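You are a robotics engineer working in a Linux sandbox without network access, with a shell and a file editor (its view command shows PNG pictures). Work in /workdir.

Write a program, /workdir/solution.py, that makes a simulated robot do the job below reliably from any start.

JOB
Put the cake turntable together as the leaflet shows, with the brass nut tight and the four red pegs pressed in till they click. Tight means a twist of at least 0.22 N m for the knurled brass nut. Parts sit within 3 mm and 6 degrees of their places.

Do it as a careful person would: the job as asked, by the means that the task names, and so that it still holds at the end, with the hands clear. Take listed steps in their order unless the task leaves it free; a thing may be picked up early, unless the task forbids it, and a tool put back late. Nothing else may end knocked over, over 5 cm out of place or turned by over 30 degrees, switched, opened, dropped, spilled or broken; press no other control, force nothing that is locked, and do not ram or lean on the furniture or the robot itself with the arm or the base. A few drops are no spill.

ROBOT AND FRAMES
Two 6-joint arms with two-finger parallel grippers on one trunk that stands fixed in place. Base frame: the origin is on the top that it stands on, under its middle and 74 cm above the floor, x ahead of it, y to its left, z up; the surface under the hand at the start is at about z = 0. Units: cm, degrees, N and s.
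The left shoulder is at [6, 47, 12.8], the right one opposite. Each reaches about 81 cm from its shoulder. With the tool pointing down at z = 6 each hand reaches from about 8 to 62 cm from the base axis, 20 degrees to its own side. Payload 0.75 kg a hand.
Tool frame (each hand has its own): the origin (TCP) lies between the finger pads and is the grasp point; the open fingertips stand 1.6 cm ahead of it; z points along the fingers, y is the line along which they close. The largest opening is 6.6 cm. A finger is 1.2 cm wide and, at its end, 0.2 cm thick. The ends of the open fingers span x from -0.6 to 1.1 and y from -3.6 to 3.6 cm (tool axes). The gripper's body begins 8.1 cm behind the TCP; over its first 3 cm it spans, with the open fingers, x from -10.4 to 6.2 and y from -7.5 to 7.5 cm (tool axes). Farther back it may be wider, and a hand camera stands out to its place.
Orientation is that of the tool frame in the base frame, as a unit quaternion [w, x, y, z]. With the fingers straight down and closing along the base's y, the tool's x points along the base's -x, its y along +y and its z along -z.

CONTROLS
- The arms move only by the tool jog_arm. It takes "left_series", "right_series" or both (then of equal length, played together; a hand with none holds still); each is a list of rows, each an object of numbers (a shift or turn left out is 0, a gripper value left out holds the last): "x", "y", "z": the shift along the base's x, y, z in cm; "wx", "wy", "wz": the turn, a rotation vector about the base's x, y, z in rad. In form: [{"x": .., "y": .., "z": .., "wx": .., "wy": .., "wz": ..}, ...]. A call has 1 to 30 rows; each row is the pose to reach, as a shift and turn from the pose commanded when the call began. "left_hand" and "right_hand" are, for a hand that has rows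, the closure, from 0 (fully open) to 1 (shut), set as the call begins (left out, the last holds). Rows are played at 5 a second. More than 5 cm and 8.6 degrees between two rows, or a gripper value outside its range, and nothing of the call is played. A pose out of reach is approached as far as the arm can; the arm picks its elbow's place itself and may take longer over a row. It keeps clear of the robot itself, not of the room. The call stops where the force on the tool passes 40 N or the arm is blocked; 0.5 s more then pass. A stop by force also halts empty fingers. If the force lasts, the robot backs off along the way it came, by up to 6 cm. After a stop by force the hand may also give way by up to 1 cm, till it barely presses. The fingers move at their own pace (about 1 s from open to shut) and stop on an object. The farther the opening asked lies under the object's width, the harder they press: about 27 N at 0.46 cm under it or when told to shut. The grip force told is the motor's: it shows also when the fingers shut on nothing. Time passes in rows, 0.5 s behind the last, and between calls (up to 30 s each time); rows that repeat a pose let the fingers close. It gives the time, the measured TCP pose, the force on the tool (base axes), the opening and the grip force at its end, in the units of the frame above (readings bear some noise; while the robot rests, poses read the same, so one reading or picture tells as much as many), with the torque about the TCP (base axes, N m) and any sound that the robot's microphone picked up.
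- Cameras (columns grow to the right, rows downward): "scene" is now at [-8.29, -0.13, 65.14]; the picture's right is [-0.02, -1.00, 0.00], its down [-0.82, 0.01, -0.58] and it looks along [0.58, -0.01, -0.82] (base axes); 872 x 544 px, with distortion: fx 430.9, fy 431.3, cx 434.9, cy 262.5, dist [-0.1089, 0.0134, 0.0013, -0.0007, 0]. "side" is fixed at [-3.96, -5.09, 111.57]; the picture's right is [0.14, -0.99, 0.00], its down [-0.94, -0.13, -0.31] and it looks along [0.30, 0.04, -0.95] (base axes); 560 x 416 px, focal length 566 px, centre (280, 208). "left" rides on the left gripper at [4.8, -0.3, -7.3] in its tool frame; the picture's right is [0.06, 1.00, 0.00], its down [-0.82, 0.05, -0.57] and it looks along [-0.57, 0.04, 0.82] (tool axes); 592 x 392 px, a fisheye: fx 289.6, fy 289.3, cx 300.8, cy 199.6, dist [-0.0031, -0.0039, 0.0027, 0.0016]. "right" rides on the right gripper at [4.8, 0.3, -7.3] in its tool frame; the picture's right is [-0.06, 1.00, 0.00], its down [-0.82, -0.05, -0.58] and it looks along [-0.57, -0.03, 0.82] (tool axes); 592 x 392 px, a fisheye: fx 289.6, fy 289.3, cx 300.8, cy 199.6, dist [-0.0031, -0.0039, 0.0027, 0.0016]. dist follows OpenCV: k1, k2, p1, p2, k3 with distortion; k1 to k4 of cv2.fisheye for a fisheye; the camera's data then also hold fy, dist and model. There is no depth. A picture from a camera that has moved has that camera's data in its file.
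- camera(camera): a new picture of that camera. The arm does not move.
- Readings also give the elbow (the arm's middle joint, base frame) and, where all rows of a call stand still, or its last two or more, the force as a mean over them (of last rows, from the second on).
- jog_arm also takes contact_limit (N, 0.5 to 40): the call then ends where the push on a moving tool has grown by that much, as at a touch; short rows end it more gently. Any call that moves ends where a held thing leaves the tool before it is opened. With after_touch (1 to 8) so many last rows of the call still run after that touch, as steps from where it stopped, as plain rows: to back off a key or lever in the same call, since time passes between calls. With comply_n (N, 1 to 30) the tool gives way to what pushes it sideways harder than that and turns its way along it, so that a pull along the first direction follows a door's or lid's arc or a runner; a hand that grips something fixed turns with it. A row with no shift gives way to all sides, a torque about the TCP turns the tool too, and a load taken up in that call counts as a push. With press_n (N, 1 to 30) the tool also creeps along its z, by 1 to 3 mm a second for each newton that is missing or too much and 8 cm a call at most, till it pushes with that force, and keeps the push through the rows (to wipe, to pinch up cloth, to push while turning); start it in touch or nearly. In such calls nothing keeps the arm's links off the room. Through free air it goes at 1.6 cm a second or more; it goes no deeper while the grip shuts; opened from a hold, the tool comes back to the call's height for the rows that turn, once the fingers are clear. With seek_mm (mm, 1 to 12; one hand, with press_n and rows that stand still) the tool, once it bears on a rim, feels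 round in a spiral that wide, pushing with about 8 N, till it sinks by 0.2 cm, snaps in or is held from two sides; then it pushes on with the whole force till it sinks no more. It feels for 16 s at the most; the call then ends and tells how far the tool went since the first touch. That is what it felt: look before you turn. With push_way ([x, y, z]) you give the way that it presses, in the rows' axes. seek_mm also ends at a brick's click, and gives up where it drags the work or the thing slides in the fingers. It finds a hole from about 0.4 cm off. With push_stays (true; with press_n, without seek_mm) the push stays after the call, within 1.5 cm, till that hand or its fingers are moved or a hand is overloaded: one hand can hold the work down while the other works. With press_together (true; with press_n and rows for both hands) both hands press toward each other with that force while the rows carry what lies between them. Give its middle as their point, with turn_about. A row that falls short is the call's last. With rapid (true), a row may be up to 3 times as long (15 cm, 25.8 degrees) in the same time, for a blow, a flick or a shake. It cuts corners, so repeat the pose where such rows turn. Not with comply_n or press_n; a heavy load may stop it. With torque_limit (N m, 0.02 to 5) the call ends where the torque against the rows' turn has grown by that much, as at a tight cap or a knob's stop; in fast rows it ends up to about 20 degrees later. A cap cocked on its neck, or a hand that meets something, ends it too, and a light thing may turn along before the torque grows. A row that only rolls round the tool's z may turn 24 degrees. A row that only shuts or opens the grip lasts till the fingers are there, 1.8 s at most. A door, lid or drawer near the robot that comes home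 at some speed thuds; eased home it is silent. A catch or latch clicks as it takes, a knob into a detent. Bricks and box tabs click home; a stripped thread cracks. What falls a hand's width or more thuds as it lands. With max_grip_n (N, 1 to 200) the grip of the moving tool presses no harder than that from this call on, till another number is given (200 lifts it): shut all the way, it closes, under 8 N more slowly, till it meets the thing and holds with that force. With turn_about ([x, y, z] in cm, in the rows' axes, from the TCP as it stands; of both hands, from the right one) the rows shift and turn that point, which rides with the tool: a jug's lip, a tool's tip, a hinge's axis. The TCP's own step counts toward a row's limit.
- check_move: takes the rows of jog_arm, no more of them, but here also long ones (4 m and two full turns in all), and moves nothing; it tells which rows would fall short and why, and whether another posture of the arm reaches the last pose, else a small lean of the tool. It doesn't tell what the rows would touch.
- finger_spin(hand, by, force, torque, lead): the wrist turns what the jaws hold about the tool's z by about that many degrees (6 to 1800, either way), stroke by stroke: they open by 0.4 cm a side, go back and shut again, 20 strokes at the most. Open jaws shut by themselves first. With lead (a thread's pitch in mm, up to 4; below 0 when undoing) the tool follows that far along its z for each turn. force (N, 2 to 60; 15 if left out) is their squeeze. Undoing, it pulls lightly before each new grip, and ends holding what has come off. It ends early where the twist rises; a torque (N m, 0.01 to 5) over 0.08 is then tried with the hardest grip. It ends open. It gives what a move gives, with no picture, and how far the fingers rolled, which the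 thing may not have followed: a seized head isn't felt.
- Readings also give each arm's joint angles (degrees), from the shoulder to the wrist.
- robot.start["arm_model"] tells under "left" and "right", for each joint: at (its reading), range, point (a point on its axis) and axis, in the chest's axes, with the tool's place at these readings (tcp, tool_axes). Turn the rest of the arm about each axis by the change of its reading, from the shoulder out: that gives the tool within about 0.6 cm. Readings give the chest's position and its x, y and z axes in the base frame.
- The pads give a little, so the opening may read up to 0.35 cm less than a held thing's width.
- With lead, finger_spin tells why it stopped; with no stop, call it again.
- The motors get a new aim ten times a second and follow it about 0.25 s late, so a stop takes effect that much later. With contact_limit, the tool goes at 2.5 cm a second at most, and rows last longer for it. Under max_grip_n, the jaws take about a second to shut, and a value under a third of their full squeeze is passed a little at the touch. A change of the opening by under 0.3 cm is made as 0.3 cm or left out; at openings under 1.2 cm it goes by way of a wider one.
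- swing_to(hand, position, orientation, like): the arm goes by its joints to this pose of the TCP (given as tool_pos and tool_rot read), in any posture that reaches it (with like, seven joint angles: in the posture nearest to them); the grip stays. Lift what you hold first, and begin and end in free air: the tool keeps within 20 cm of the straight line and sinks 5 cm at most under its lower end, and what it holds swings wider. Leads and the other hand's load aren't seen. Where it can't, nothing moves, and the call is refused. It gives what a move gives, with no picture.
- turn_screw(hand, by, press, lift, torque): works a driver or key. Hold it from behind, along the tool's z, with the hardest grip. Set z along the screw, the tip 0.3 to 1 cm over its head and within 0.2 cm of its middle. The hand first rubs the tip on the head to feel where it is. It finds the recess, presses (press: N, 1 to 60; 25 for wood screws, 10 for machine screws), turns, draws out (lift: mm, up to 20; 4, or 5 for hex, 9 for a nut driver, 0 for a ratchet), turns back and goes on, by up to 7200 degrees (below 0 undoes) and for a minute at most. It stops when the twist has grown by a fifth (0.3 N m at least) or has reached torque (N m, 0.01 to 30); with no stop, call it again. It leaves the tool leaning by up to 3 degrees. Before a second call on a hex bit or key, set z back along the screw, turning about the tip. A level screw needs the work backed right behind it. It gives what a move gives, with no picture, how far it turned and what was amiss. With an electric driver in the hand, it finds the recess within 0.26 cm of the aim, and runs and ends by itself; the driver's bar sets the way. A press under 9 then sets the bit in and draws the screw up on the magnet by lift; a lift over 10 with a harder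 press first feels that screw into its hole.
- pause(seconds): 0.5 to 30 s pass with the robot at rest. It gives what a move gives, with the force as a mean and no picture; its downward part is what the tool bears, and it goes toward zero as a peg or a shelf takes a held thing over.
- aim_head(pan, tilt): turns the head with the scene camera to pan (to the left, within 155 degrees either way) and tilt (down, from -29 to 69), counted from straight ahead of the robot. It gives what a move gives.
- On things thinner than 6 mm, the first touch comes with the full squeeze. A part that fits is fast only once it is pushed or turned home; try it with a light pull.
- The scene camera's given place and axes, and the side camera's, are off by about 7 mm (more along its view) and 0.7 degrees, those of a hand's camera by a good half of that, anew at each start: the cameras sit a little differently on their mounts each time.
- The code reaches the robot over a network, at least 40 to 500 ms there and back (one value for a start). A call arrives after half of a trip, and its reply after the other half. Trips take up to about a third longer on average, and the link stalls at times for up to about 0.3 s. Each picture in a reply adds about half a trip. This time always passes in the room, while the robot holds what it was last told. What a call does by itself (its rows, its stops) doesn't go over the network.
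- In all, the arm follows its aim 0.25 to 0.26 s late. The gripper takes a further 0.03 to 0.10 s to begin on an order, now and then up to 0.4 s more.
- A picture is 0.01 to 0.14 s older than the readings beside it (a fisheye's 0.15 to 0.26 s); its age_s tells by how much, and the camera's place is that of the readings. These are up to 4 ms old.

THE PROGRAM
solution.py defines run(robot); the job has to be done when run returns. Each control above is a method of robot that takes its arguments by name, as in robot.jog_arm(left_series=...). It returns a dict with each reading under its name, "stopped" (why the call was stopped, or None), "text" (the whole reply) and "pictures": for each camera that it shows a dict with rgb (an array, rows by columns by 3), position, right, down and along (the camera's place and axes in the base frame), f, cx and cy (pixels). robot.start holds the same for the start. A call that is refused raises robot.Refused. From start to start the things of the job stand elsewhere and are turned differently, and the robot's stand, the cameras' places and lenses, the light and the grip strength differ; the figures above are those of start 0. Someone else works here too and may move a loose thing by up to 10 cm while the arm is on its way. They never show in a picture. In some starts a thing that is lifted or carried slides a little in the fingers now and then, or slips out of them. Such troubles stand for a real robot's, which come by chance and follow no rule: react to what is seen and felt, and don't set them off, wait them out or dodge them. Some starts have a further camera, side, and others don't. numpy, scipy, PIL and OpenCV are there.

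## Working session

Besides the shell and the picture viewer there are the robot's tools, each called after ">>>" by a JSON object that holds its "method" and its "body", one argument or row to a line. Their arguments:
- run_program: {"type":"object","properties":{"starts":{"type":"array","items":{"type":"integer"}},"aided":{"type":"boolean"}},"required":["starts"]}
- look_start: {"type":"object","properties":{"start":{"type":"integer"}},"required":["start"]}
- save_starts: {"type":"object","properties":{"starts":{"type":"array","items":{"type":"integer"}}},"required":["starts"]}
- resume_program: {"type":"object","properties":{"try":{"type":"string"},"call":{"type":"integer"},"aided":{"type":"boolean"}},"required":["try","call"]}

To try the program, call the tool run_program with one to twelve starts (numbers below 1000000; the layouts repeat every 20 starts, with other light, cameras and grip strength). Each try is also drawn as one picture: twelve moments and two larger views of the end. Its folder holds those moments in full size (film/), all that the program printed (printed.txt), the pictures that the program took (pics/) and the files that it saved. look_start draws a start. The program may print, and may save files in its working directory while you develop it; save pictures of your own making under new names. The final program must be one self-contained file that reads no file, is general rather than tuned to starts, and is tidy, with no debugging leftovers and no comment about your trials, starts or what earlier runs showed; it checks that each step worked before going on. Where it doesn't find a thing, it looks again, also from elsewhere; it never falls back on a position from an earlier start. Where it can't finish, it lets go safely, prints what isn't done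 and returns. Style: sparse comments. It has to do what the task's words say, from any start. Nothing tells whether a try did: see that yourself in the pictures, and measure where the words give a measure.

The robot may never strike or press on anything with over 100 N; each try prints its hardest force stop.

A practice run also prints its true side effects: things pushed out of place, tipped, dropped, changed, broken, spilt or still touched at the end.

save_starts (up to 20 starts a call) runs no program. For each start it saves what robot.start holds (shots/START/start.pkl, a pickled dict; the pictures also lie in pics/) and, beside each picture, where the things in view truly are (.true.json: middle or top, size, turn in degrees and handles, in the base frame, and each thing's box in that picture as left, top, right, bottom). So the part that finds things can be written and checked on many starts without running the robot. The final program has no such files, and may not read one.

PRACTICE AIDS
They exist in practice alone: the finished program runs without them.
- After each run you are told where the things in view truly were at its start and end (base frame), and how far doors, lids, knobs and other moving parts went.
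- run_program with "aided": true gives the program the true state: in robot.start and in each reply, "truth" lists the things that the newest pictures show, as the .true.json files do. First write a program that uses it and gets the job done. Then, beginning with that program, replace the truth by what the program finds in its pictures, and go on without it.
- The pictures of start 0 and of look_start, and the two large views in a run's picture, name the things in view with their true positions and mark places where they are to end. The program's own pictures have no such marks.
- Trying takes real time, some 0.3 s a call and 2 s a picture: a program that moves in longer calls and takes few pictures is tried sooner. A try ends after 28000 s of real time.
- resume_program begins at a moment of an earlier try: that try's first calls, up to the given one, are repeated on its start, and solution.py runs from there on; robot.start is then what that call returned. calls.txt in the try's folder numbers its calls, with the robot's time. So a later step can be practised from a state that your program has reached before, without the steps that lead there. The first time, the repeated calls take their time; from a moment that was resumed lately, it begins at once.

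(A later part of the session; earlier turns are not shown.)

View /workdir/m1.png

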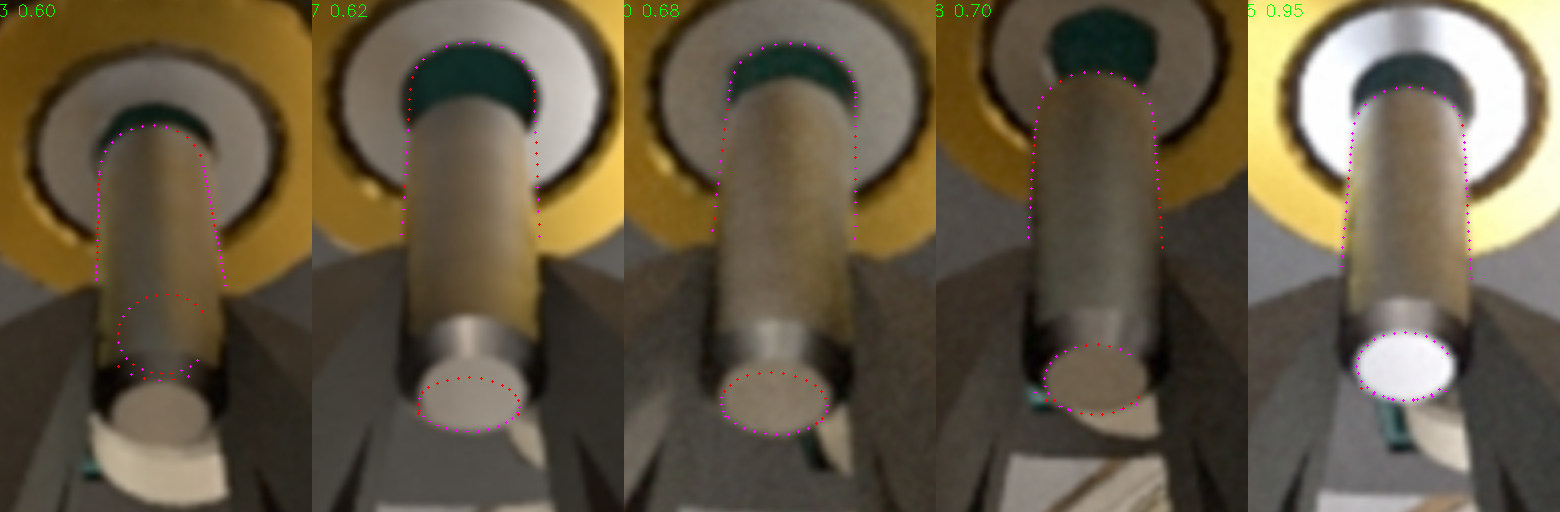

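```bash
cd /workdir; ls; wc -l src/*; cat src/a_geometry.py src/b_vision.py
```

```text
__pycache__
an1.py
an2.py
an3.py
an4.py
an5.py
an6.py
b1.py
b2.py
b3.py
base0.py
build.py
bundle.py
dev.py
dig.py
kin.py
lib.py
m1.png
m2.png
mont.py
pic.py
pics
runs
said.txt
shots
solution.py
src
src_v1
src_v2
start0
sub.py
t1.py
t2.py
t3.py
t_pl.py
t_plan.py
t_scene.py
vis0.py
x1.py
x2.py
   91 src/a_geometry.py
  254 src/b_vision.py
  241 src/c_shapes.py
   43 src/d_survey.py
  348 src/e_arm.py
  658 src/f_job.py
 1635 total
"""Assembles the cake turntable: base, eight rollers, cover, nut, spindle, platter, four pegs."""
import copy
import itertools

import cv2
import numpy as np
from scipy.spatial.transform import Rotation

X, Y, Z = np.eye(3)
DOWN = np.diag([-1.0, 1.0, -1.0])
SIDES = (1, -1)


class Failed(Exception):
    """A step could not be finished."""


def turn(axis, degrees):
    return spin(np.radians(degrees) * np.asarray(axis, float))


def spin(vector):
    return cv2.Rodrigues(np.asarray(vector, float))[0]


def rotvec(matrix):
    return Rotation.from_matrix(matrix).as_rotvec()


def frame(position=(0, 0, 0), rotation=np.eye(3)):
    pose = np.eye(4)
    pose[:3, :3], pose[:3, 3] = rotation, position
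    return pose


def inverse(pose):
    return frame(-pose[:3, :3].T @ pose[:3, 3], pose[:3, :3].T)


def carry(pose, points):
    return np.asarray(points, float) @ pose[:3, :3].T + pose[:3, 3]


def shifted(pose, by):
    return frame(pose[:3, 3] + by, pose[:3, :3])


def nudged(pose, change):
    return frame(pose[:3, 3] + change[:3], spin(change[3:]) @ pose[:3, :3])


def difference(pose, origin):
    return np.r_[pose[:3, 3] - origin[:3, 3], rotvec(pose[:3, :3] @ origin[:3, :3].T)]


def upright(position, yaw=0.0):
    return frame(position, turn(Z, yaw))


def leaning(position, heading, lean):
    """A hand that points down and, by lean, along heading; its camera is on the low side."""
    return frame(position, turn(Z, heading) @ turn(Y, -lean) @ DOWN)


def tipped(pose):
    """The pose without its turn about its own z."""
    return frame(pose[:3, 3], turn(unit(np.cross(Z, pose[:3, 2])), tilt_of(pose)))


def yaw_of(pose):
    return float(np.degrees(np.arctan2(pose[1, 0], pose[0, 0])))


def tilt_of(pose):
    return float(np.degrees(np.arccos(np.clip(pose[2, 2], -1, 1))))


def wrap(angle, period=360.0):
    return (angle + period / 2) % period - period / 2


def length(vectors):
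    return np.linalg.norm(vectors, axis=-1)


def unit(vectors):
    return vectors / (length(vectors)[..., None] + 1e-12)


def gap(a, b):
    return float(length(a[:2, 3] - b[:2, 3]))


# An outline is an array of edge points: place, tangent, inward direction, colour cue.
ANY, BRIGHT, DARK, GREEN, TEAL, WOOD, RED, BRASS = range(8)
CUES = np.array([[.33, .33, .33], [.33, .33, .33], [-.33, -.33, -.33], [0, 1, 0], [-1, .6, .4],
                 [1, 0, -1], [1, -1, 0], [.5, .5, -1]], np.float32)


def edge_points(places, tangents, inward, cue):
    places = np.atleast_2d(places)
    return np.hstack([places, np.broadcast_to(tangents, places.shape),
                      np.broadcast_to(inward, places.shape), np.full((len(places), 1), cue)])


def line(a, b, count, inward, cue):
    a, b = np.asarray(a, float), np.asarray(b, float)
    steps = (np.arange(count)[:, None] + .5) / count
    return edge_points(a + steps * (b - a), unit(b - a), inward, cue)


def radials(count):
    angles = (np.arange(count) + .5) * 2 * np.pi / count
    return np.c_[np.cos(angles), np.sin(angles), np.zeros(count)]


def cylinder(radius, low, high):
    return np.vstack([radius * radials(32) + z * Z for z in (low, high)])


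def ring(radius, centre, count, cue):
    out = radials(count)
    return edge_points(centre + radius * out, np.cross(Z, out), -out, cue)


def moved(edges, pose):
    rotation = pose[:3, :3].T
    return np.hstack([carry(pose, edges[:, :3]), edges[:, 3:6] @ rotation, edges[:, 6:9] @ rotation, edges[:, 9:]])


def around(edges, count):
    return np.vstack([moved(edges, upright((0, 0, 0), 360 * k / count)) for k in range(count)])


def silhouette(profile, eye, cue, count, per_cm=5):
    """Outline of a convex turned body; its profile runs (radius, z) from the top down."""
    profile = np.asarray(profile, float)
    slopes = np.diff(profile, axis=0)
    normals = np.vstack([[0, 1], unit(np.c_[-slopes[:, 1], slopes[:, 0]]), [0, -1]])
    out, parts = radials(count), []
    for (radius, z), above, below in zip(profile, normals, normals[1:]):
        places = radius * out + z * Z
        faces = [n[0] * out + n[1] * Z for n in (above, below)]
        front = [((eye - places) * face).sum(1) > 0 for face in faces]
        parts.append(edge_points(places, np.cross(Z, out), -faces[0] - faces[1], cue)[front[0] != front[1]])
    for a, b, normal in zip(profile, profile[1:], normals[1:]):
        cosine = (normal[0] * a[0] - normal[1] * (eye[2] - a[1])) / (normal[0] * length(eye[:2]) + 1e-9)
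        if abs(cosine) < 1:
            for angle in np.arctan2(eye[1], eye[0]) + np.array([1, -1]) * np.arccos(cosine):
                way = np.array([np.cos(angle), np.sin(angle), 0])
                parts.append(line(a[0] * way + a[1] * Z, b[0] * way + b[1] * Z, int(length(b - a) * per_cm),
                                  -normal[0] * way - normal[1] * Z, cue))
    return np.vstack(parts)


def unhidden(edges, eye, radius, low, high, pose=np.eye(4)):
    """The edge points whose line of sight misses a cylinder."""
    back = inverse(pose)
    start = carry(back, edges[:, :3])
    way = carry(back, eye) - start
    ends = (np.array([[low], [high]]) - start[:, 2]) / np.where(abs(way[:, 2]) < 1e-9, 1e-9, way[:, 2])
    first, last = np.maximum(ends.min(0), 0), np.minimum(ends.max(0), 1)
    nearest = np.clip(-(start * way)[:, :2].sum(1) / ((way[:, :2] ** 2).sum(1) + 1e-9), first, last)
    return edges[(first >= last) | (length(start[:, :2] + nearest[:, None] * way[:, :2]) > radius)]


def sample(image, pixels):
    flat = np.asarray(pixels, np.float32).reshape(pixels.shape[0], -1, 2)
    values = cv2.remap(image, flat, None, cv2.INTER_LINEAR, borderMode=cv2.BORDER_REPLICATE)
    return values.reshape(pixels.shape[:-1] + image.shape[2:])


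class Fit:
    """A pose found in a picture, with how many edge points were in view and what share agreed."""

    def __init__(self, pose, seen=0, share=0.0, doubt=None):
        self.pose, self.seen, self.share, self.doubt = pose, seen, share, doubt

    def good(self, share=.55, seen=30):
        return self.share >= share and self.seen >= seen


def best_of(fits):
    return max(fits, key=lambda fit: fit.share * fit.seen / (fit.seen + 12))


class View:
    def __init__(self, picture):
        axes = np.array([picture[k] for k in ('right', 'down', 'along')], float).T
        self.pose = frame(picture['position'], spin(rotvec(axes)))
        self.focal = np.array([picture['f'], picture.get('fy', picture['f'])])
        self.centre = np.array([picture['cx'], picture['cy']])
        self.fisheye = picture.get('model') == 'fisheye'
        self.dist = np.r_[picture.get('dist', ()), np.zeros(5)]
        self.rgb = cv2.GaussianBlur(np.asarray(picture['rgb'], np.float32), (0, 0), .6)
        self.log = np.log(self.rgb + 14)
        self.blind = np.ones(self.rgb.shape[:2], np.float32)
        self.blind[3:-3, 3:-3] = 0

    def lens(self, points):
        x, y, z = points[..., 0], points[..., 1], points[..., 2]
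        k = self.dist
        if self.fisheye:
            radius = np.hypot(x, y) + 1e-9
            angle = np.arctan2(radius, z)
            a2 = angle * angle
            gain = angle * (1 + a2 * (k[0] + a2 * (k[1] + a2 * (k[2] + a2 * k[3])))) / radius
            return np.stack([x * gain, y * gain], -1) * self.focal + self.centre
        x, y = np.clip(x / np.maximum(z, 1e-3), -1.6, 1.6), np.clip(y / np.maximum(z, 1e-3), -1.6, 1.6)
        r2 = x * x + y * y
        gain = 1 + r2 * (k[0] + r2 * (k[1] + r2 * k[4]))
        return np.stack([x * gain + 2 * k[2] * x * y + k[3] * (r2 + 2 * x * x),
                         y * gain + 2 * k[3] * x * y + k[2] * (r2 + 2 * y * y)], -1) * self.focal + self.centre

    def project(self, points):
        return self.lens((np.asarray(points, float) - self.pose[:3, 3]) @ self.pose[:3, :3])

    def rays(self):
        """Each pixel's direction in a fisheye's own axes."""
        rows, columns = np.indices(self.blind.shape)
        offset = (np.stack([columns, rows], -1) - self.centre) / self.focal
        angle = length(offset)
        return np.dstack([unit(offset) * np.sin(angle)[..., None], np.cos(angle)]).astype(np.float32)

    def visible(self, points):
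        return sample(self.blind, self.project(points)[:, None])[:, 0] < .1

    def colours(self, points):
        """Log colours at those of the points that are in view."""
        return sample(self.log, self.project(points)[:, None])[:, 0][self.visible(points)]

    def hide(self, pose, *hulls):
        """Leaves out the parts of the picture that convex bodies cover."""
        self.blind = self.blind.copy()
        for hull in hulls:
            cv2.fillConvexPoly(self.blind, cv2.convexHull(self.project(carry(pose, hull)).round().astype(np.int32)), 1)

    def edges(self, shape, pose):
        """A shape's edge points in the world, with their pixels and inward normals."""
        edges = moved(shape(carry(inverse(pose), self.pose[:3, 3])), pose)
        pixels = self.project(edges[:, :3])
        normals = unit(self.project(edges[:, :3] + .01 * edges[:, 3:6]) - pixels)[:, ::-1] * [1, -1]
        inward = self.project(edges[:, :3] + .01 * edges[:, 6:9]) - pixels
        normals *= np.where((normals * inward).sum(1) < 0, -1, 1)[:, None]
        return edges[:, :3], pixels, normals, edges[:, 9].astype(int)

    def matches(self, shape, pose, reach):
        """For each visible edge point, the nearest fitting step in colour along its normal."""
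        points, pixels, normals, cues = self.edges(shape, pose)
        keep = sample(self.blind, pixels[:, None])[:, 0] < .1
        points, pixels, normals, cues = points[keep], pixels[keep], normals[keep], cues[keep]
        if not len(points):
            return points, pixels, normals, np.zeros(0, bool)
        steps = np.arange(-reach - 1.5, reach + 1.6, .5)
        grid = pixels[:, None] + steps[:, None] * normals[:, None]
        along = normals[:, None, ::-1] * [1, -1]
        colours = sum(sample(self.rgb, grid + k * along) for k in (-1, 0, 1)) / 3
        change = np.log((colours[:, 5:-1] + 14) / (colours[:, 1:-5] + 14))
        strength = np.where(cues[:, None] == ANY, .6 * length(change), np.einsum('nkc,nc->nk', change, CUES[cues]))
        strength *= sample(self.blind, grid[:, 3:-3]) < .5
        steps, rows = steps[3:-3], np.arange(len(points))
        padded = np.pad(strength, ((0, 0), (1, 1)), constant_values=9)
        peaks = (strength >= padded[:, :-2]) & (strength >= padded[:, 2:])
        best = np.argmax(peaks * np.sqrt(np.clip(strength, 0, .6)) * (1 - .5 * (steps / reach) ** 2), 1)
        slope = np.einsum('nkc,nc->nk', colours[:, 4:-2] - colours[:, 2:-4],
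                          colours[rows, best + 5] - colours[rows, best + 1])
        weight = np.maximum(slope, 0) ** 3 * (abs(steps - steps[best, None]) < 1.3) + 1e-9
        offsets = (weight * steps).sum(1) / weight.sum(1)
        return points, pixels + offsets[:, None] * normals, normals, peaks[rows, best] & (strength[rows, best] > .05)

    def refine(self, shape, pose, spread, prior=None, reaches=(6, 4, 3, 2.5)):
        """Robust fit of a shape's pose; spread is the prior's width in cm (3) and degrees (3)."""
        prior = pose if prior is None else prior
        stiffness = 1 / (np.asarray(spread, float) * np.r_[1, 1, 1, np.radians([1, 1, 1])]) ** 2
        for reach in reaches:
            points, targets, normals, found = self.matches(shape, pose, reach)
            if found.sum() < 6:
                return Fit(pose, len(points))
            own = carry(inverse(pose), points)
            for _ in range(3):
                points = carry(pose, own)
                misses = ((self.project(points) - targets) * normals).sum(1)
                pull = np.stack([((self.project(points + 1e-3 * axis) - targets) * normals).sum(1) - misses
                                 for axis in (X, Y, Z)], 1) / 1e-3
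                jacobian = np.hstack([pull, np.cross(points - pose[:3, 3], pull)])
                weights = found / (1 + (misses / (.35 * reach)) ** 2) ** 2
                weighted = jacobian.T * weights
                doubt = np.linalg.inv(weighted @ jacobian + np.diag(stiffness))
                pose = nudged(pose, -doubt @ (weighted @ misses + stiffness * difference(pose, prior)))
        return Fit(pose, len(points), float(np.mean(found & (abs(misses) < 1.0))), doubt)

    def search(self, shape, pose, span, spread, yaws=(0,), tries=4):
        """Best fit within span (cm along x, y, z) of a pose."""
        distance = length(pose[:3, 3] - self.pose[:3, 3])
        step = max(2.5 * distance / self.focal[0], np.sqrt(span[0] * span[1]) / 14)
        blur = step * self.focal[0] / distance
        axes = [np.arange(-(s // d), s // d + 1) * d for s, d in zip(span, (step, step, 2.5 * step))]
        shifts = np.stack(np.meshgrid(*axes), -1).reshape(-1, 3)
        soft = cv2.GaussianBlur(self.log, (0, 0), .4 * blur)
        options = []
        for yaw in yaws:
            start = frame(pose[:3, 3], turn(Z, yaw) @ pose[:3, :3])
            points, _, normals, cues = self.edges(shape, start)
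            chosen = np.random.default_rng(0).permutation(len(points))[:140]
            pixels = self.project(points[chosen] + shifts[:, None])
            across = .7 * blur * normals[chosen]
            change = sample(soft, pixels + across) - sample(soft, pixels - across)
            strength = np.einsum('gnc,nc->gn', change, CUES[cues[chosen]])
            strength = np.where(cues[chosen] == ANY, .6 * abs(strength), strength)
            seen = sample(self.blind, pixels) < .1
            scores = (np.clip(strength, -.1, .25) * seen).sum(1) / (seen.sum(1) + 12)
            options += [(scores[k], shifted(start, shifts[k])) for k in np.argsort(-scores)[:40]]
        starts = []
        for _, start in sorted(options, key=lambda option: -option[0]):
            if len(starts) < tries and all(length(difference(start, s) * [1, 1, .4, 0, 0, 6]) > 2.2 * step for s in starts):
                starts.append(start)
        reaches = (max(6, 1.8 * blur), max(5, blur), 4, 3, 2.5)
        return best_of(self.refine(shape, start, spread, pose, reaches) for start in starts)

    def hunt(self, shape, pose, span, yaws=(0,)):
        """Best fit of a thing that may lie at any tilt near a pose."""
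        fits = []
        for tilt in [np.eye(3)] + [turn(axis, angle) for angle in (10, 25) for axis in radials(6)]:
            start = frame(pose[:3, 3], tilt @ pose[:3, :3])
            fits.append(self.search(shape, start, span, (3, 3, 3, 8, 8, 3 + np.ptp(yaws)), yaws, tries=2))
            if fits[-1].good(.85):
                break
        return best_of(fits)

    def peaks(self, cue, z, kernel, count=3, scale=3):
        """Places at a height where a colour cue best matches a kernel, a function of x and y."""
        xs, ys = np.arange(2, 66, 1 / scale), np.arange(-58, 62, 1 / scale)
        pixels = self.project(np.stack(np.broadcast_arrays(xs[:, None], ys, z), -1))
        near = np.arange(-24 * scale, 24 * scale + 1) / scale
        weights = kernel(near[:, None], near[None]).astype(np.float32)
        for sign in (1, -1):
            weights[weights * sign > 0] /= abs(weights[weights * sign > 0].sum())
        response = cv2.filter2D(sample(cue, pixels), -1, weights, borderType=cv2.BORDER_REPLICATE)
        response[sample(self.blind, pixels) > .1] = -9
        places = []
        for _ in range(count):
            i, j = np.unravel_index(response.argmax(), response.shape)
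            places.append(np.array([xs[i], ys[j], z]))
            cv2.circle(response, (int(j), int(i)), 3 * scale, -9, -1)
        return places
```

```bash
cd /workdir; cat src/c_shapes.py src/d_survey.py
```

```text
# Sizes in cm. A part's frame lies in its top face; a roller's in its middle, x along the axle.
MAT = 1.4
BASE_TOP, BASE_RADIUS, POCKET_RING, POST = 7.4, 9.7, 7.37, 2.43
POST_RADIUS, POST_BORE = 1.4, .615
RACK_TOP, RACK_PITCH, AXLE_DEPTH = 3.8, 4.7, .3
STAND_TOP, STAND_PITCH = 3.05, 4.6
COVER_PLATE, HUB_RADIUS, HUB = .28, 2.58, 1.1
NUT_RADIUS, NUT_BORE, NUT = 2.22, 1.48, 1.2
PLATTER_RADIUS, PLATTER, SLAB, PEG_RING, PLATTER_TOP = 11.0, 2.6, .6, 6.66, 11.3
CIRCLES = (2.5, 5.0, 8.226, 10.036)
PEG_RADIUS, PEG_HEAD, PEG = .9, 1.45, 2.2
SPINDLE_RADIUS, SPINDLE, SPINDLE_TOP = .6, 3.8, 3.8
AXLE_ALONG_X = frame(rotation=turn(Y, 90))


def pocket_edges(cue):
    parts = [line((-.75, t * 1.806, 0), (.75, t * 1.806, 0), 4, t * Y, cue) for t in SIDES]
    parts += [line((s * 1.604, -.28, 0), (s * 1.604, .28, 0), 2, s * X, cue) for s in SIDES]
    for s, t in itertools.product(SIDES, SIDES):
        parts.append(line((s * .827, t * .45, 0), (s * .827, t * 1.75, 0), 3, s * X, cue))
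        parts.append(line((s * .92, t * .333, 0), (s * 1.55, t * .333, 0), 2, t * Y, cue))
    return np.vstack(parts)


def pocket(k):
    return upright((0, 0, 0), 45 * k) @ frame((POCKET_RING, 0, -AXLE_DEPTH))


def rack_slot(k):
    return frame((0, (3.5 - k) * RACK_PITCH, -AXLE_DEPTH))


def stand_slot(k):
    """Slot 0 holds the spindle, slots 1 to 4 the pegs."""
    return frame((0, (k - 2) * STAND_PITCH, PEG_HEAD if k else 2.55))


def peg_hole(k):
    return upright((0, 0, 0), 45 + 90 * k) @ frame((PEG_RING, 0, 0))


BASE_POCKETS = around(moved(pocket_edges(GREEN), frame((POCKET_RING, 0, 0))), 8)
RACK_POCKETS = np.vstack([moved(pocket_edges(WOOD), frame(rack_slot(k)[:3, 3] * Y)) for k in range(8)])
WINDOWS = around(np.vstack([line((POCKET_RING + s * .96, -1.7, 0), (POCKET_RING + s * .96, 1.7, 0), 5, s * X, DARK) for s in SIDES]
                           + [line((POCKET_RING - .8, t * 1.8, 0), (POCKET_RING + .8, t * 1.8, 0), 3, t * Y, DARK) for t in SIDES]), 8)


def clear_of_rollers(edges, eye, seats):
    for seat in seats:
        edges = unhidden(edges, eye, 1.66, -.76, .76, seat @ AXLE_ALONG_X)
    return edges


def facing(edges, eye):
    """Which of a top face's edges show the wall below them."""
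    return ((eye - edges[:, :3]) * edges[:, 6:9]).sum(1) < 0


def base_shape(eye, filled=()):
    rim = ring(BASE_RADIUS, 0, 110, TEAL)
    rim[facing(rim, eye), 9] = GREEN
    edges = clear_of_rollers(np.vstack([rim, BASE_POCKETS]), eye, [pocket(k) for k in filled])
    return np.vstack([unhidden(edges, eye, 1.55, 0, POST), ring(POST_BORE, POST * Z, 14, DARK)])


def board(half_x, half_y, height, eye):
    parts = []
    for s in SIDES:
        parts.append(line((s * half_x, -half_y, 0), (s * half_x, half_y, 0), int(3 * half_y), -s * X, WOOD))
        parts.append(line((-half_x, s * half_y, 0), (half_x, s * half_y, 0), 8, -s * Y, WOOD))
    edges = np.vstack(parts)
    edges[facing(edges, eye), 2] = -height
    return edges


def rack_shape(eye, filled=range(8)):
    pockets = RACK_POCKETS.copy()
    pockets[:, 9] = BRIGHT
    edges = np.vstack([board(2.31, 19.05, RACK_TOP - MAT, eye), pockets])
    return clear_of_rollers(edges, eye, [rack_slot(k) for k in filled])


def roller_shape(eye):
    own = carry(inverse(AXLE_ALONG_X), eye)
    wheel = silhouette([(1.45, .7), (1.6, .55), (1.6, -.55), (1.45, -.7)], own, ANY, 56, 8)
    axle = unhidden(silhouette([(.28, 1.5), (.28, -1.5)], own, ANY, 12, 6), own, 1.62, -.78, .78)
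    return moved(np.vstack([unhidden(wheel, own, .3, -1.5, 1.5), axle]), AXLE_ALONG_X)


def sunk_roller(eye):
    edges = roller_shape(eye)
    return edges[edges[:, 2] > AXLE_DEPTH + .05]


def peg_shape(eye):
    return silhouette([(PEG_RADIUS - .08, 0), (PEG_RADIUS, -.08), (PEG_RADIUS, -PEG_HEAD)], eye, RED, 36, 7)


def spindle_shape(eye, showing=SPINDLE):
    edges = silhouette([(.43, 0), (SPINDLE_RADIUS, -.17), (SPINDLE_RADIUS, .17 - SPINDLE), (.43, -SPINDLE)], eye, ANY, 28, 7)
    return edges[edges[:, 2] > -showing - .01]


def held_spindle(eye):
    edges = spindle_shape(eye)
    return np.vstack([edges[edges[:, 2] < -.01], ring(.42, 0, 28, BRIGHT)])


def stand_shape(eye, filled=range(5)):
    edges = board(1.6, 11.2, STAND_TOP - MAT, eye)
    parts = []
    for k in filled:
        seat = stand_slot(k)
        own = carry(inverse(seat), eye)
        edges = unhidden(edges, eye, PEG_RADIUS + .1 if k else SPINDLE_RADIUS + .1, -3, 0, seat)
        parts.append(moved(peg_shape(own) if k else spindle_shape(own, 1.2), seat))
    return np.vstack([edges] + parts)


def cover_shape(eye, cue=DARK):
    edges = np.vstack([ring(BASE_RADIUS, 0, 110, DARK), WINDOWS])
    edges[facing(edges, eye), 2] = -COVER_PLATE
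    edges[:, 9] = cue
    return np.vstack([unhidden(edges, eye, HUB_RADIUS + .1, 0, HUB), ring(1.49, HUB * Z, 16, ANY),
                      ring(HUB_RADIUS, HUB * Z, 16, ANY)])


def post_shape(eye, nut=False, spindle=False):
    """What stands out of the cover's middle, in the cover's frame."""
    top = POST - COVER_PLATE
    if nut:
        edges = silhouette([(NUT_RADIUS, HUB + NUT), (NUT_RADIUS, HUB)], eye, BRASS, 64)
    else:
        edges = np.vstack([silhouette([(POST_RADIUS, top), (POST_RADIUS, HUB)], eye, ANY, 44),
                           unhidden(silhouette([(HUB_RADIUS, HUB), (HUB_RADIUS, 0)], eye, ANY, 40, 3), eye, 1.5, HUB, top)])
    if not spindle:
        return np.vstack([edges, ring(POST_BORE, top * Z, 28, DARK)])
    seat = frame((SPINDLE_TOP - COVER_PLATE) * Z)
    return np.vstack([unhidden(edges, eye, SPINDLE_RADIUS + .1, -SPINDLE, 0, seat),
                      moved(spindle_shape(carry(inverse(seat), eye), SPINDLE_TOP - POST - .2), seat)])


def covered_shape(eye, nut=False, spindle=False):
    """The cover as it lies on the base, with the rollers in its windows."""
    seats = [frame(-COVER_PLATE * Z) @ pocket(k) for k in range(8)]
    rim = ring(BASE_RADIUS, 0, 150, ANY)
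    rim[facing(rim, eye), 2] = -COVER_PLATE
    wheels = np.vstack([moved(sunk_roller(carry(inverse(seat), eye)), seat) for seat in seats])
    wheels[:, 9] = BRIGHT
    edges = np.vstack([clear_of_rollers(rim, eye, seats), wheels[wheels[:, 2] > .15][::3]])
    return np.vstack([unhidden(edges, eye, HUB_RADIUS + .1, 0, HUB + NUT + spindle), post_shape(eye, nut, spindle)])


def nut_face(eye):
    outer = ring(NUT_RADIUS, 0, 56, BRASS)
    return np.vstack([outer[~facing(outer, eye)], ring(NUT_BORE, 0, 36, ANY)])


def nut_shape(eye):
    upper, lower = ring(NUT_BORE, 0, 36, BRASS), ring(NUT_BORE, -NUT * Z, 36, BRASS)
    inner = np.vstack([upper, lower]) * np.r_[np.ones(6), -np.ones(3), 1]
    other = np.where(inner[:, 2] < 0, 0, -NUT)
    through = inner[:, :3] + (eye - inner[:, :3]) * ((other - inner[:, 2]) / (eye[2] - inner[:, 2]))[:, None]
    return np.vstack([silhouette([(NUT_RADIUS, 0), (NUT_RADIUS, -NUT)], eye, BRASS, 56),
                      inner[length(through[:, :2]) < NUT_BORE]])


def platter_rim(eye):
    rim = ring(PLATTER_RADIUS, 0, 110, BRIGHT)
    rim[facing(rim, eye), 2] = -SLAB
    return np.vstack([rim, ring(.664, 0, 20, DARK)])


def platter_marks(eye, pegs=()):
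    """The peg holes and the pegs in them, which alone show how the platter is turned."""
    seats = [peg_hole(k) @ frame(PEG_HEAD * Z) for k in pegs]
    return np.vstack([ring(.4, peg_hole(k)[:3, 3], 16, DARK) for k in range(4) if k not in pegs]
                     + [moved(peg_shape(carry(inverse(seat), eye)), seat)[::3] for seat in seats])


def platter_shape(eye, pegs=()):
    return np.vstack([platter_rim(eye), platter_marks(eye, pegs)])


def platter_face(eye, pegs=()):
    """The rim and the engraved circles, as they show from close by."""
    circles = [ring(radius + s * .056, 0, int(6 * radius), cue) for radius in CIRCLES for s, cue in ((1, DARK), (-1, BRIGHT))]
    edges = np.vstack([platter_rim(eye)] + circles)
    for k in pegs:
        edges = unhidden(edges, eye, PEG_RADIUS + .1, -.1, PEG_HEAD + .1, peg_hole(k))
    return edges


def finger_shape(opening):
    """Silhouette of both fingers, in a frame between their tips."""
    parts = []
    for s in SIDES:
        near, far = np.array([.5, s * (opening / 2 - .03), 0]), np.array([-.49, s * (opening / 2 - .03), 0])
        back, out = np.array([-.367, s * .104, -1]), np.array([.194, s * .457, -1])
        parts += [line(near - .08 * X, far + .08 * X, 14, s * Y, ANY),
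                  line(far + .1 * back, far + 3 * back, 16, s * Y, ANY),
                  line(near + s * .17 * Y + .2 * out, near + s * .17 * Y + 2.5 * out, 16, -X, ANY)]
    edges = np.vstack(parts)
    edges[:, 9] = DARK
    return edges


def hand_hulls(opening):
    """Corner points of convex pieces of the hand, in the fingertips' frame."""
    hulls = []
    for s in SIDES:
        rows = [(0, .5, -.5, .25), (3.5, 1.2, -1.8, 1.9), (4, 2, -2, 4.2), (9.7, 2.4, -3, 4.2)]
        corners = [[(x, s * (opening / 2 + y), -back) for x in (near, far) for y in (0, out)] for back, near, far, out in rows]
        hulls += [np.vstack(corners[:2]), np.vstack(corners[2:])]
    for xs, y in (((5.8, -10.8), 2.5), ((2.6, -3.4), 7.5)):
        hulls.append(np.array(list(itertools.product(xs, (y, -y), (-9.7, -14)))))
    return hulls


def hand_points(opening):
    """Points all over the hand, and along its camera's view of the fingertips."""
    return np.vstack([(hull[:, None] * share + hull * (1 - share)).reshape(-1, 3)
                      for hull in hand_hulls(opening) for share in (.5, .75)] + [np.linspace((4.4, 0, -8.9), (2.3, 0, -1), 8)])


class Part:
    """A part: its outline, convex pieces that cover it, its width in a grip, how it can shift there."""

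    def __init__(self, name, shape, hulls, width, shift=(.15, .1, .12, 1, 1.5, 1)):
        self.name, self.shape, self.hulls, self.width, self.shift = name, shape, hulls, width, shift


ROLLER_PART = Part('roller', roller_shape, [carry(AXLE_ALONG_X, cylinder(*size)) for size in ((1.75, -.85, .85), (.38, -1.6, 1.6))],
                   1.4, (.4, .15, .3, 2, .1, 2))
NUT_PART = Part('nut', nut_shape, [cylinder(.5, -NUT - .1, .1) + 1.88 * way for way in radials(24)], 2 * NUT_RADIUS, (.4, .15, .3, .5, .8, .5))
SPINDLE_PART = Part('spindle', held_spindle, [cylinder(SPINDLE_RADIUS + .1, -SPINDLE - .1, .1)], 2 * SPINDLE_RADIUS)
PEG_PART = Part('peg', peg_shape, [cylinder(PEG_RADIUS + .1, -PEG_HEAD - .1, .1), cylinder(.45, -PEG - .1, 0)], 2 * PEG_RADIUS)
COVER_PART = Part('cover', lambda eye: cover_shape(eye, ANY), [], 2 * HUB_RADIUS)
PLATTER_PART = Part('platter', platter_shape, [], .95)


def disc_kernel(inner, outer, rim):
    def kernel(x, y):
        radius = np.hypot(x, y)
        return 1.0 * ((radius >= inner) & (radius < outer)) - ((radius > outer + .3 * rim) & (radius < outer + 1.3 * rim))
    return kernel


def board_kernel(half_x, half_y, yaw):
    def kernel(x, y):
        c, s = np.cos(np.radians(yaw)), np.sin(np.radians(yaw))
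        beyond = np.maximum(abs(c * x + s * y) - half_x, abs(c * y - s * x) - half_y)
        return 1.0 * (beyond < 0) - ((beyond > .4) & (beyond < 1.8))
    return kernel


def peg_row_kernel(yaw):
    def kernel(x, y):
        spots = [carry(upright((0, 0, 0), yaw) @ stand_slot(k), (0, 0, 0)) for k in range(1, 5)]
        radius = np.min([np.hypot(x - spot[0], y - spot[1]) for spot in spots], 0)
        return 1.0 * (radius < .9) - ((radius > 1.3) & (radius < 2.1))
    return kernel


def find_in_scene(view, name, shape, z):
    """Searches the whole table for a part or rack that stands level at a known height."""
    cue, kernels, yaws, span = {
        'base': (TEAL, [(0, disc_kernel(0, 9.5, 2))], np.arange(-20, 25, 5), (1.2, 1.2, 0)),
        'cover': (DARK, [(0, disc_kernel(0, 9.5, 1.5))], np.arange(-20, 25, 5), (1.2, 1.2, 0)),
        'platter': (BRIGHT, [(0, disc_kernel(0, 10.8, 1.5))], np.arange(-45, 45, 6), (1.2, 1.2, 0)),
        'nut': (BRASS, [(0, disc_kernel(1.4, 2.3, 1))], (0,), (.8, .8, 0)),
        'rack': (WOOD, [(a, board_kernel(2.4, 18.8, a)) for a in range(-12, 13, 4)], (-1.5, 0, 1.5), (1.2, 7, 0)),
        'stand': (RED, [(a, peg_row_kernel(a)) for a in range(-12, 13, 6)], (-2, 0, 2), (1.2, 5.5, 0))}[name]
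    image = view.log @ CUES[cue]
    spread = (5, 5, .3, .5, .5, .1 if name == 'nut' else 40)
    fits = []
    for yaw, kernel in sorted(kernels, key=lambda option: abs(option[0])):
        for place in view.peaks(image, z, kernel, 5):
            fits.append(view.search(shape, upright(place, yaw), span, spread, yaws, tries=3))
            if fits[-1].good(.9):
                return fits[-1]
    return best_of(fits)
```

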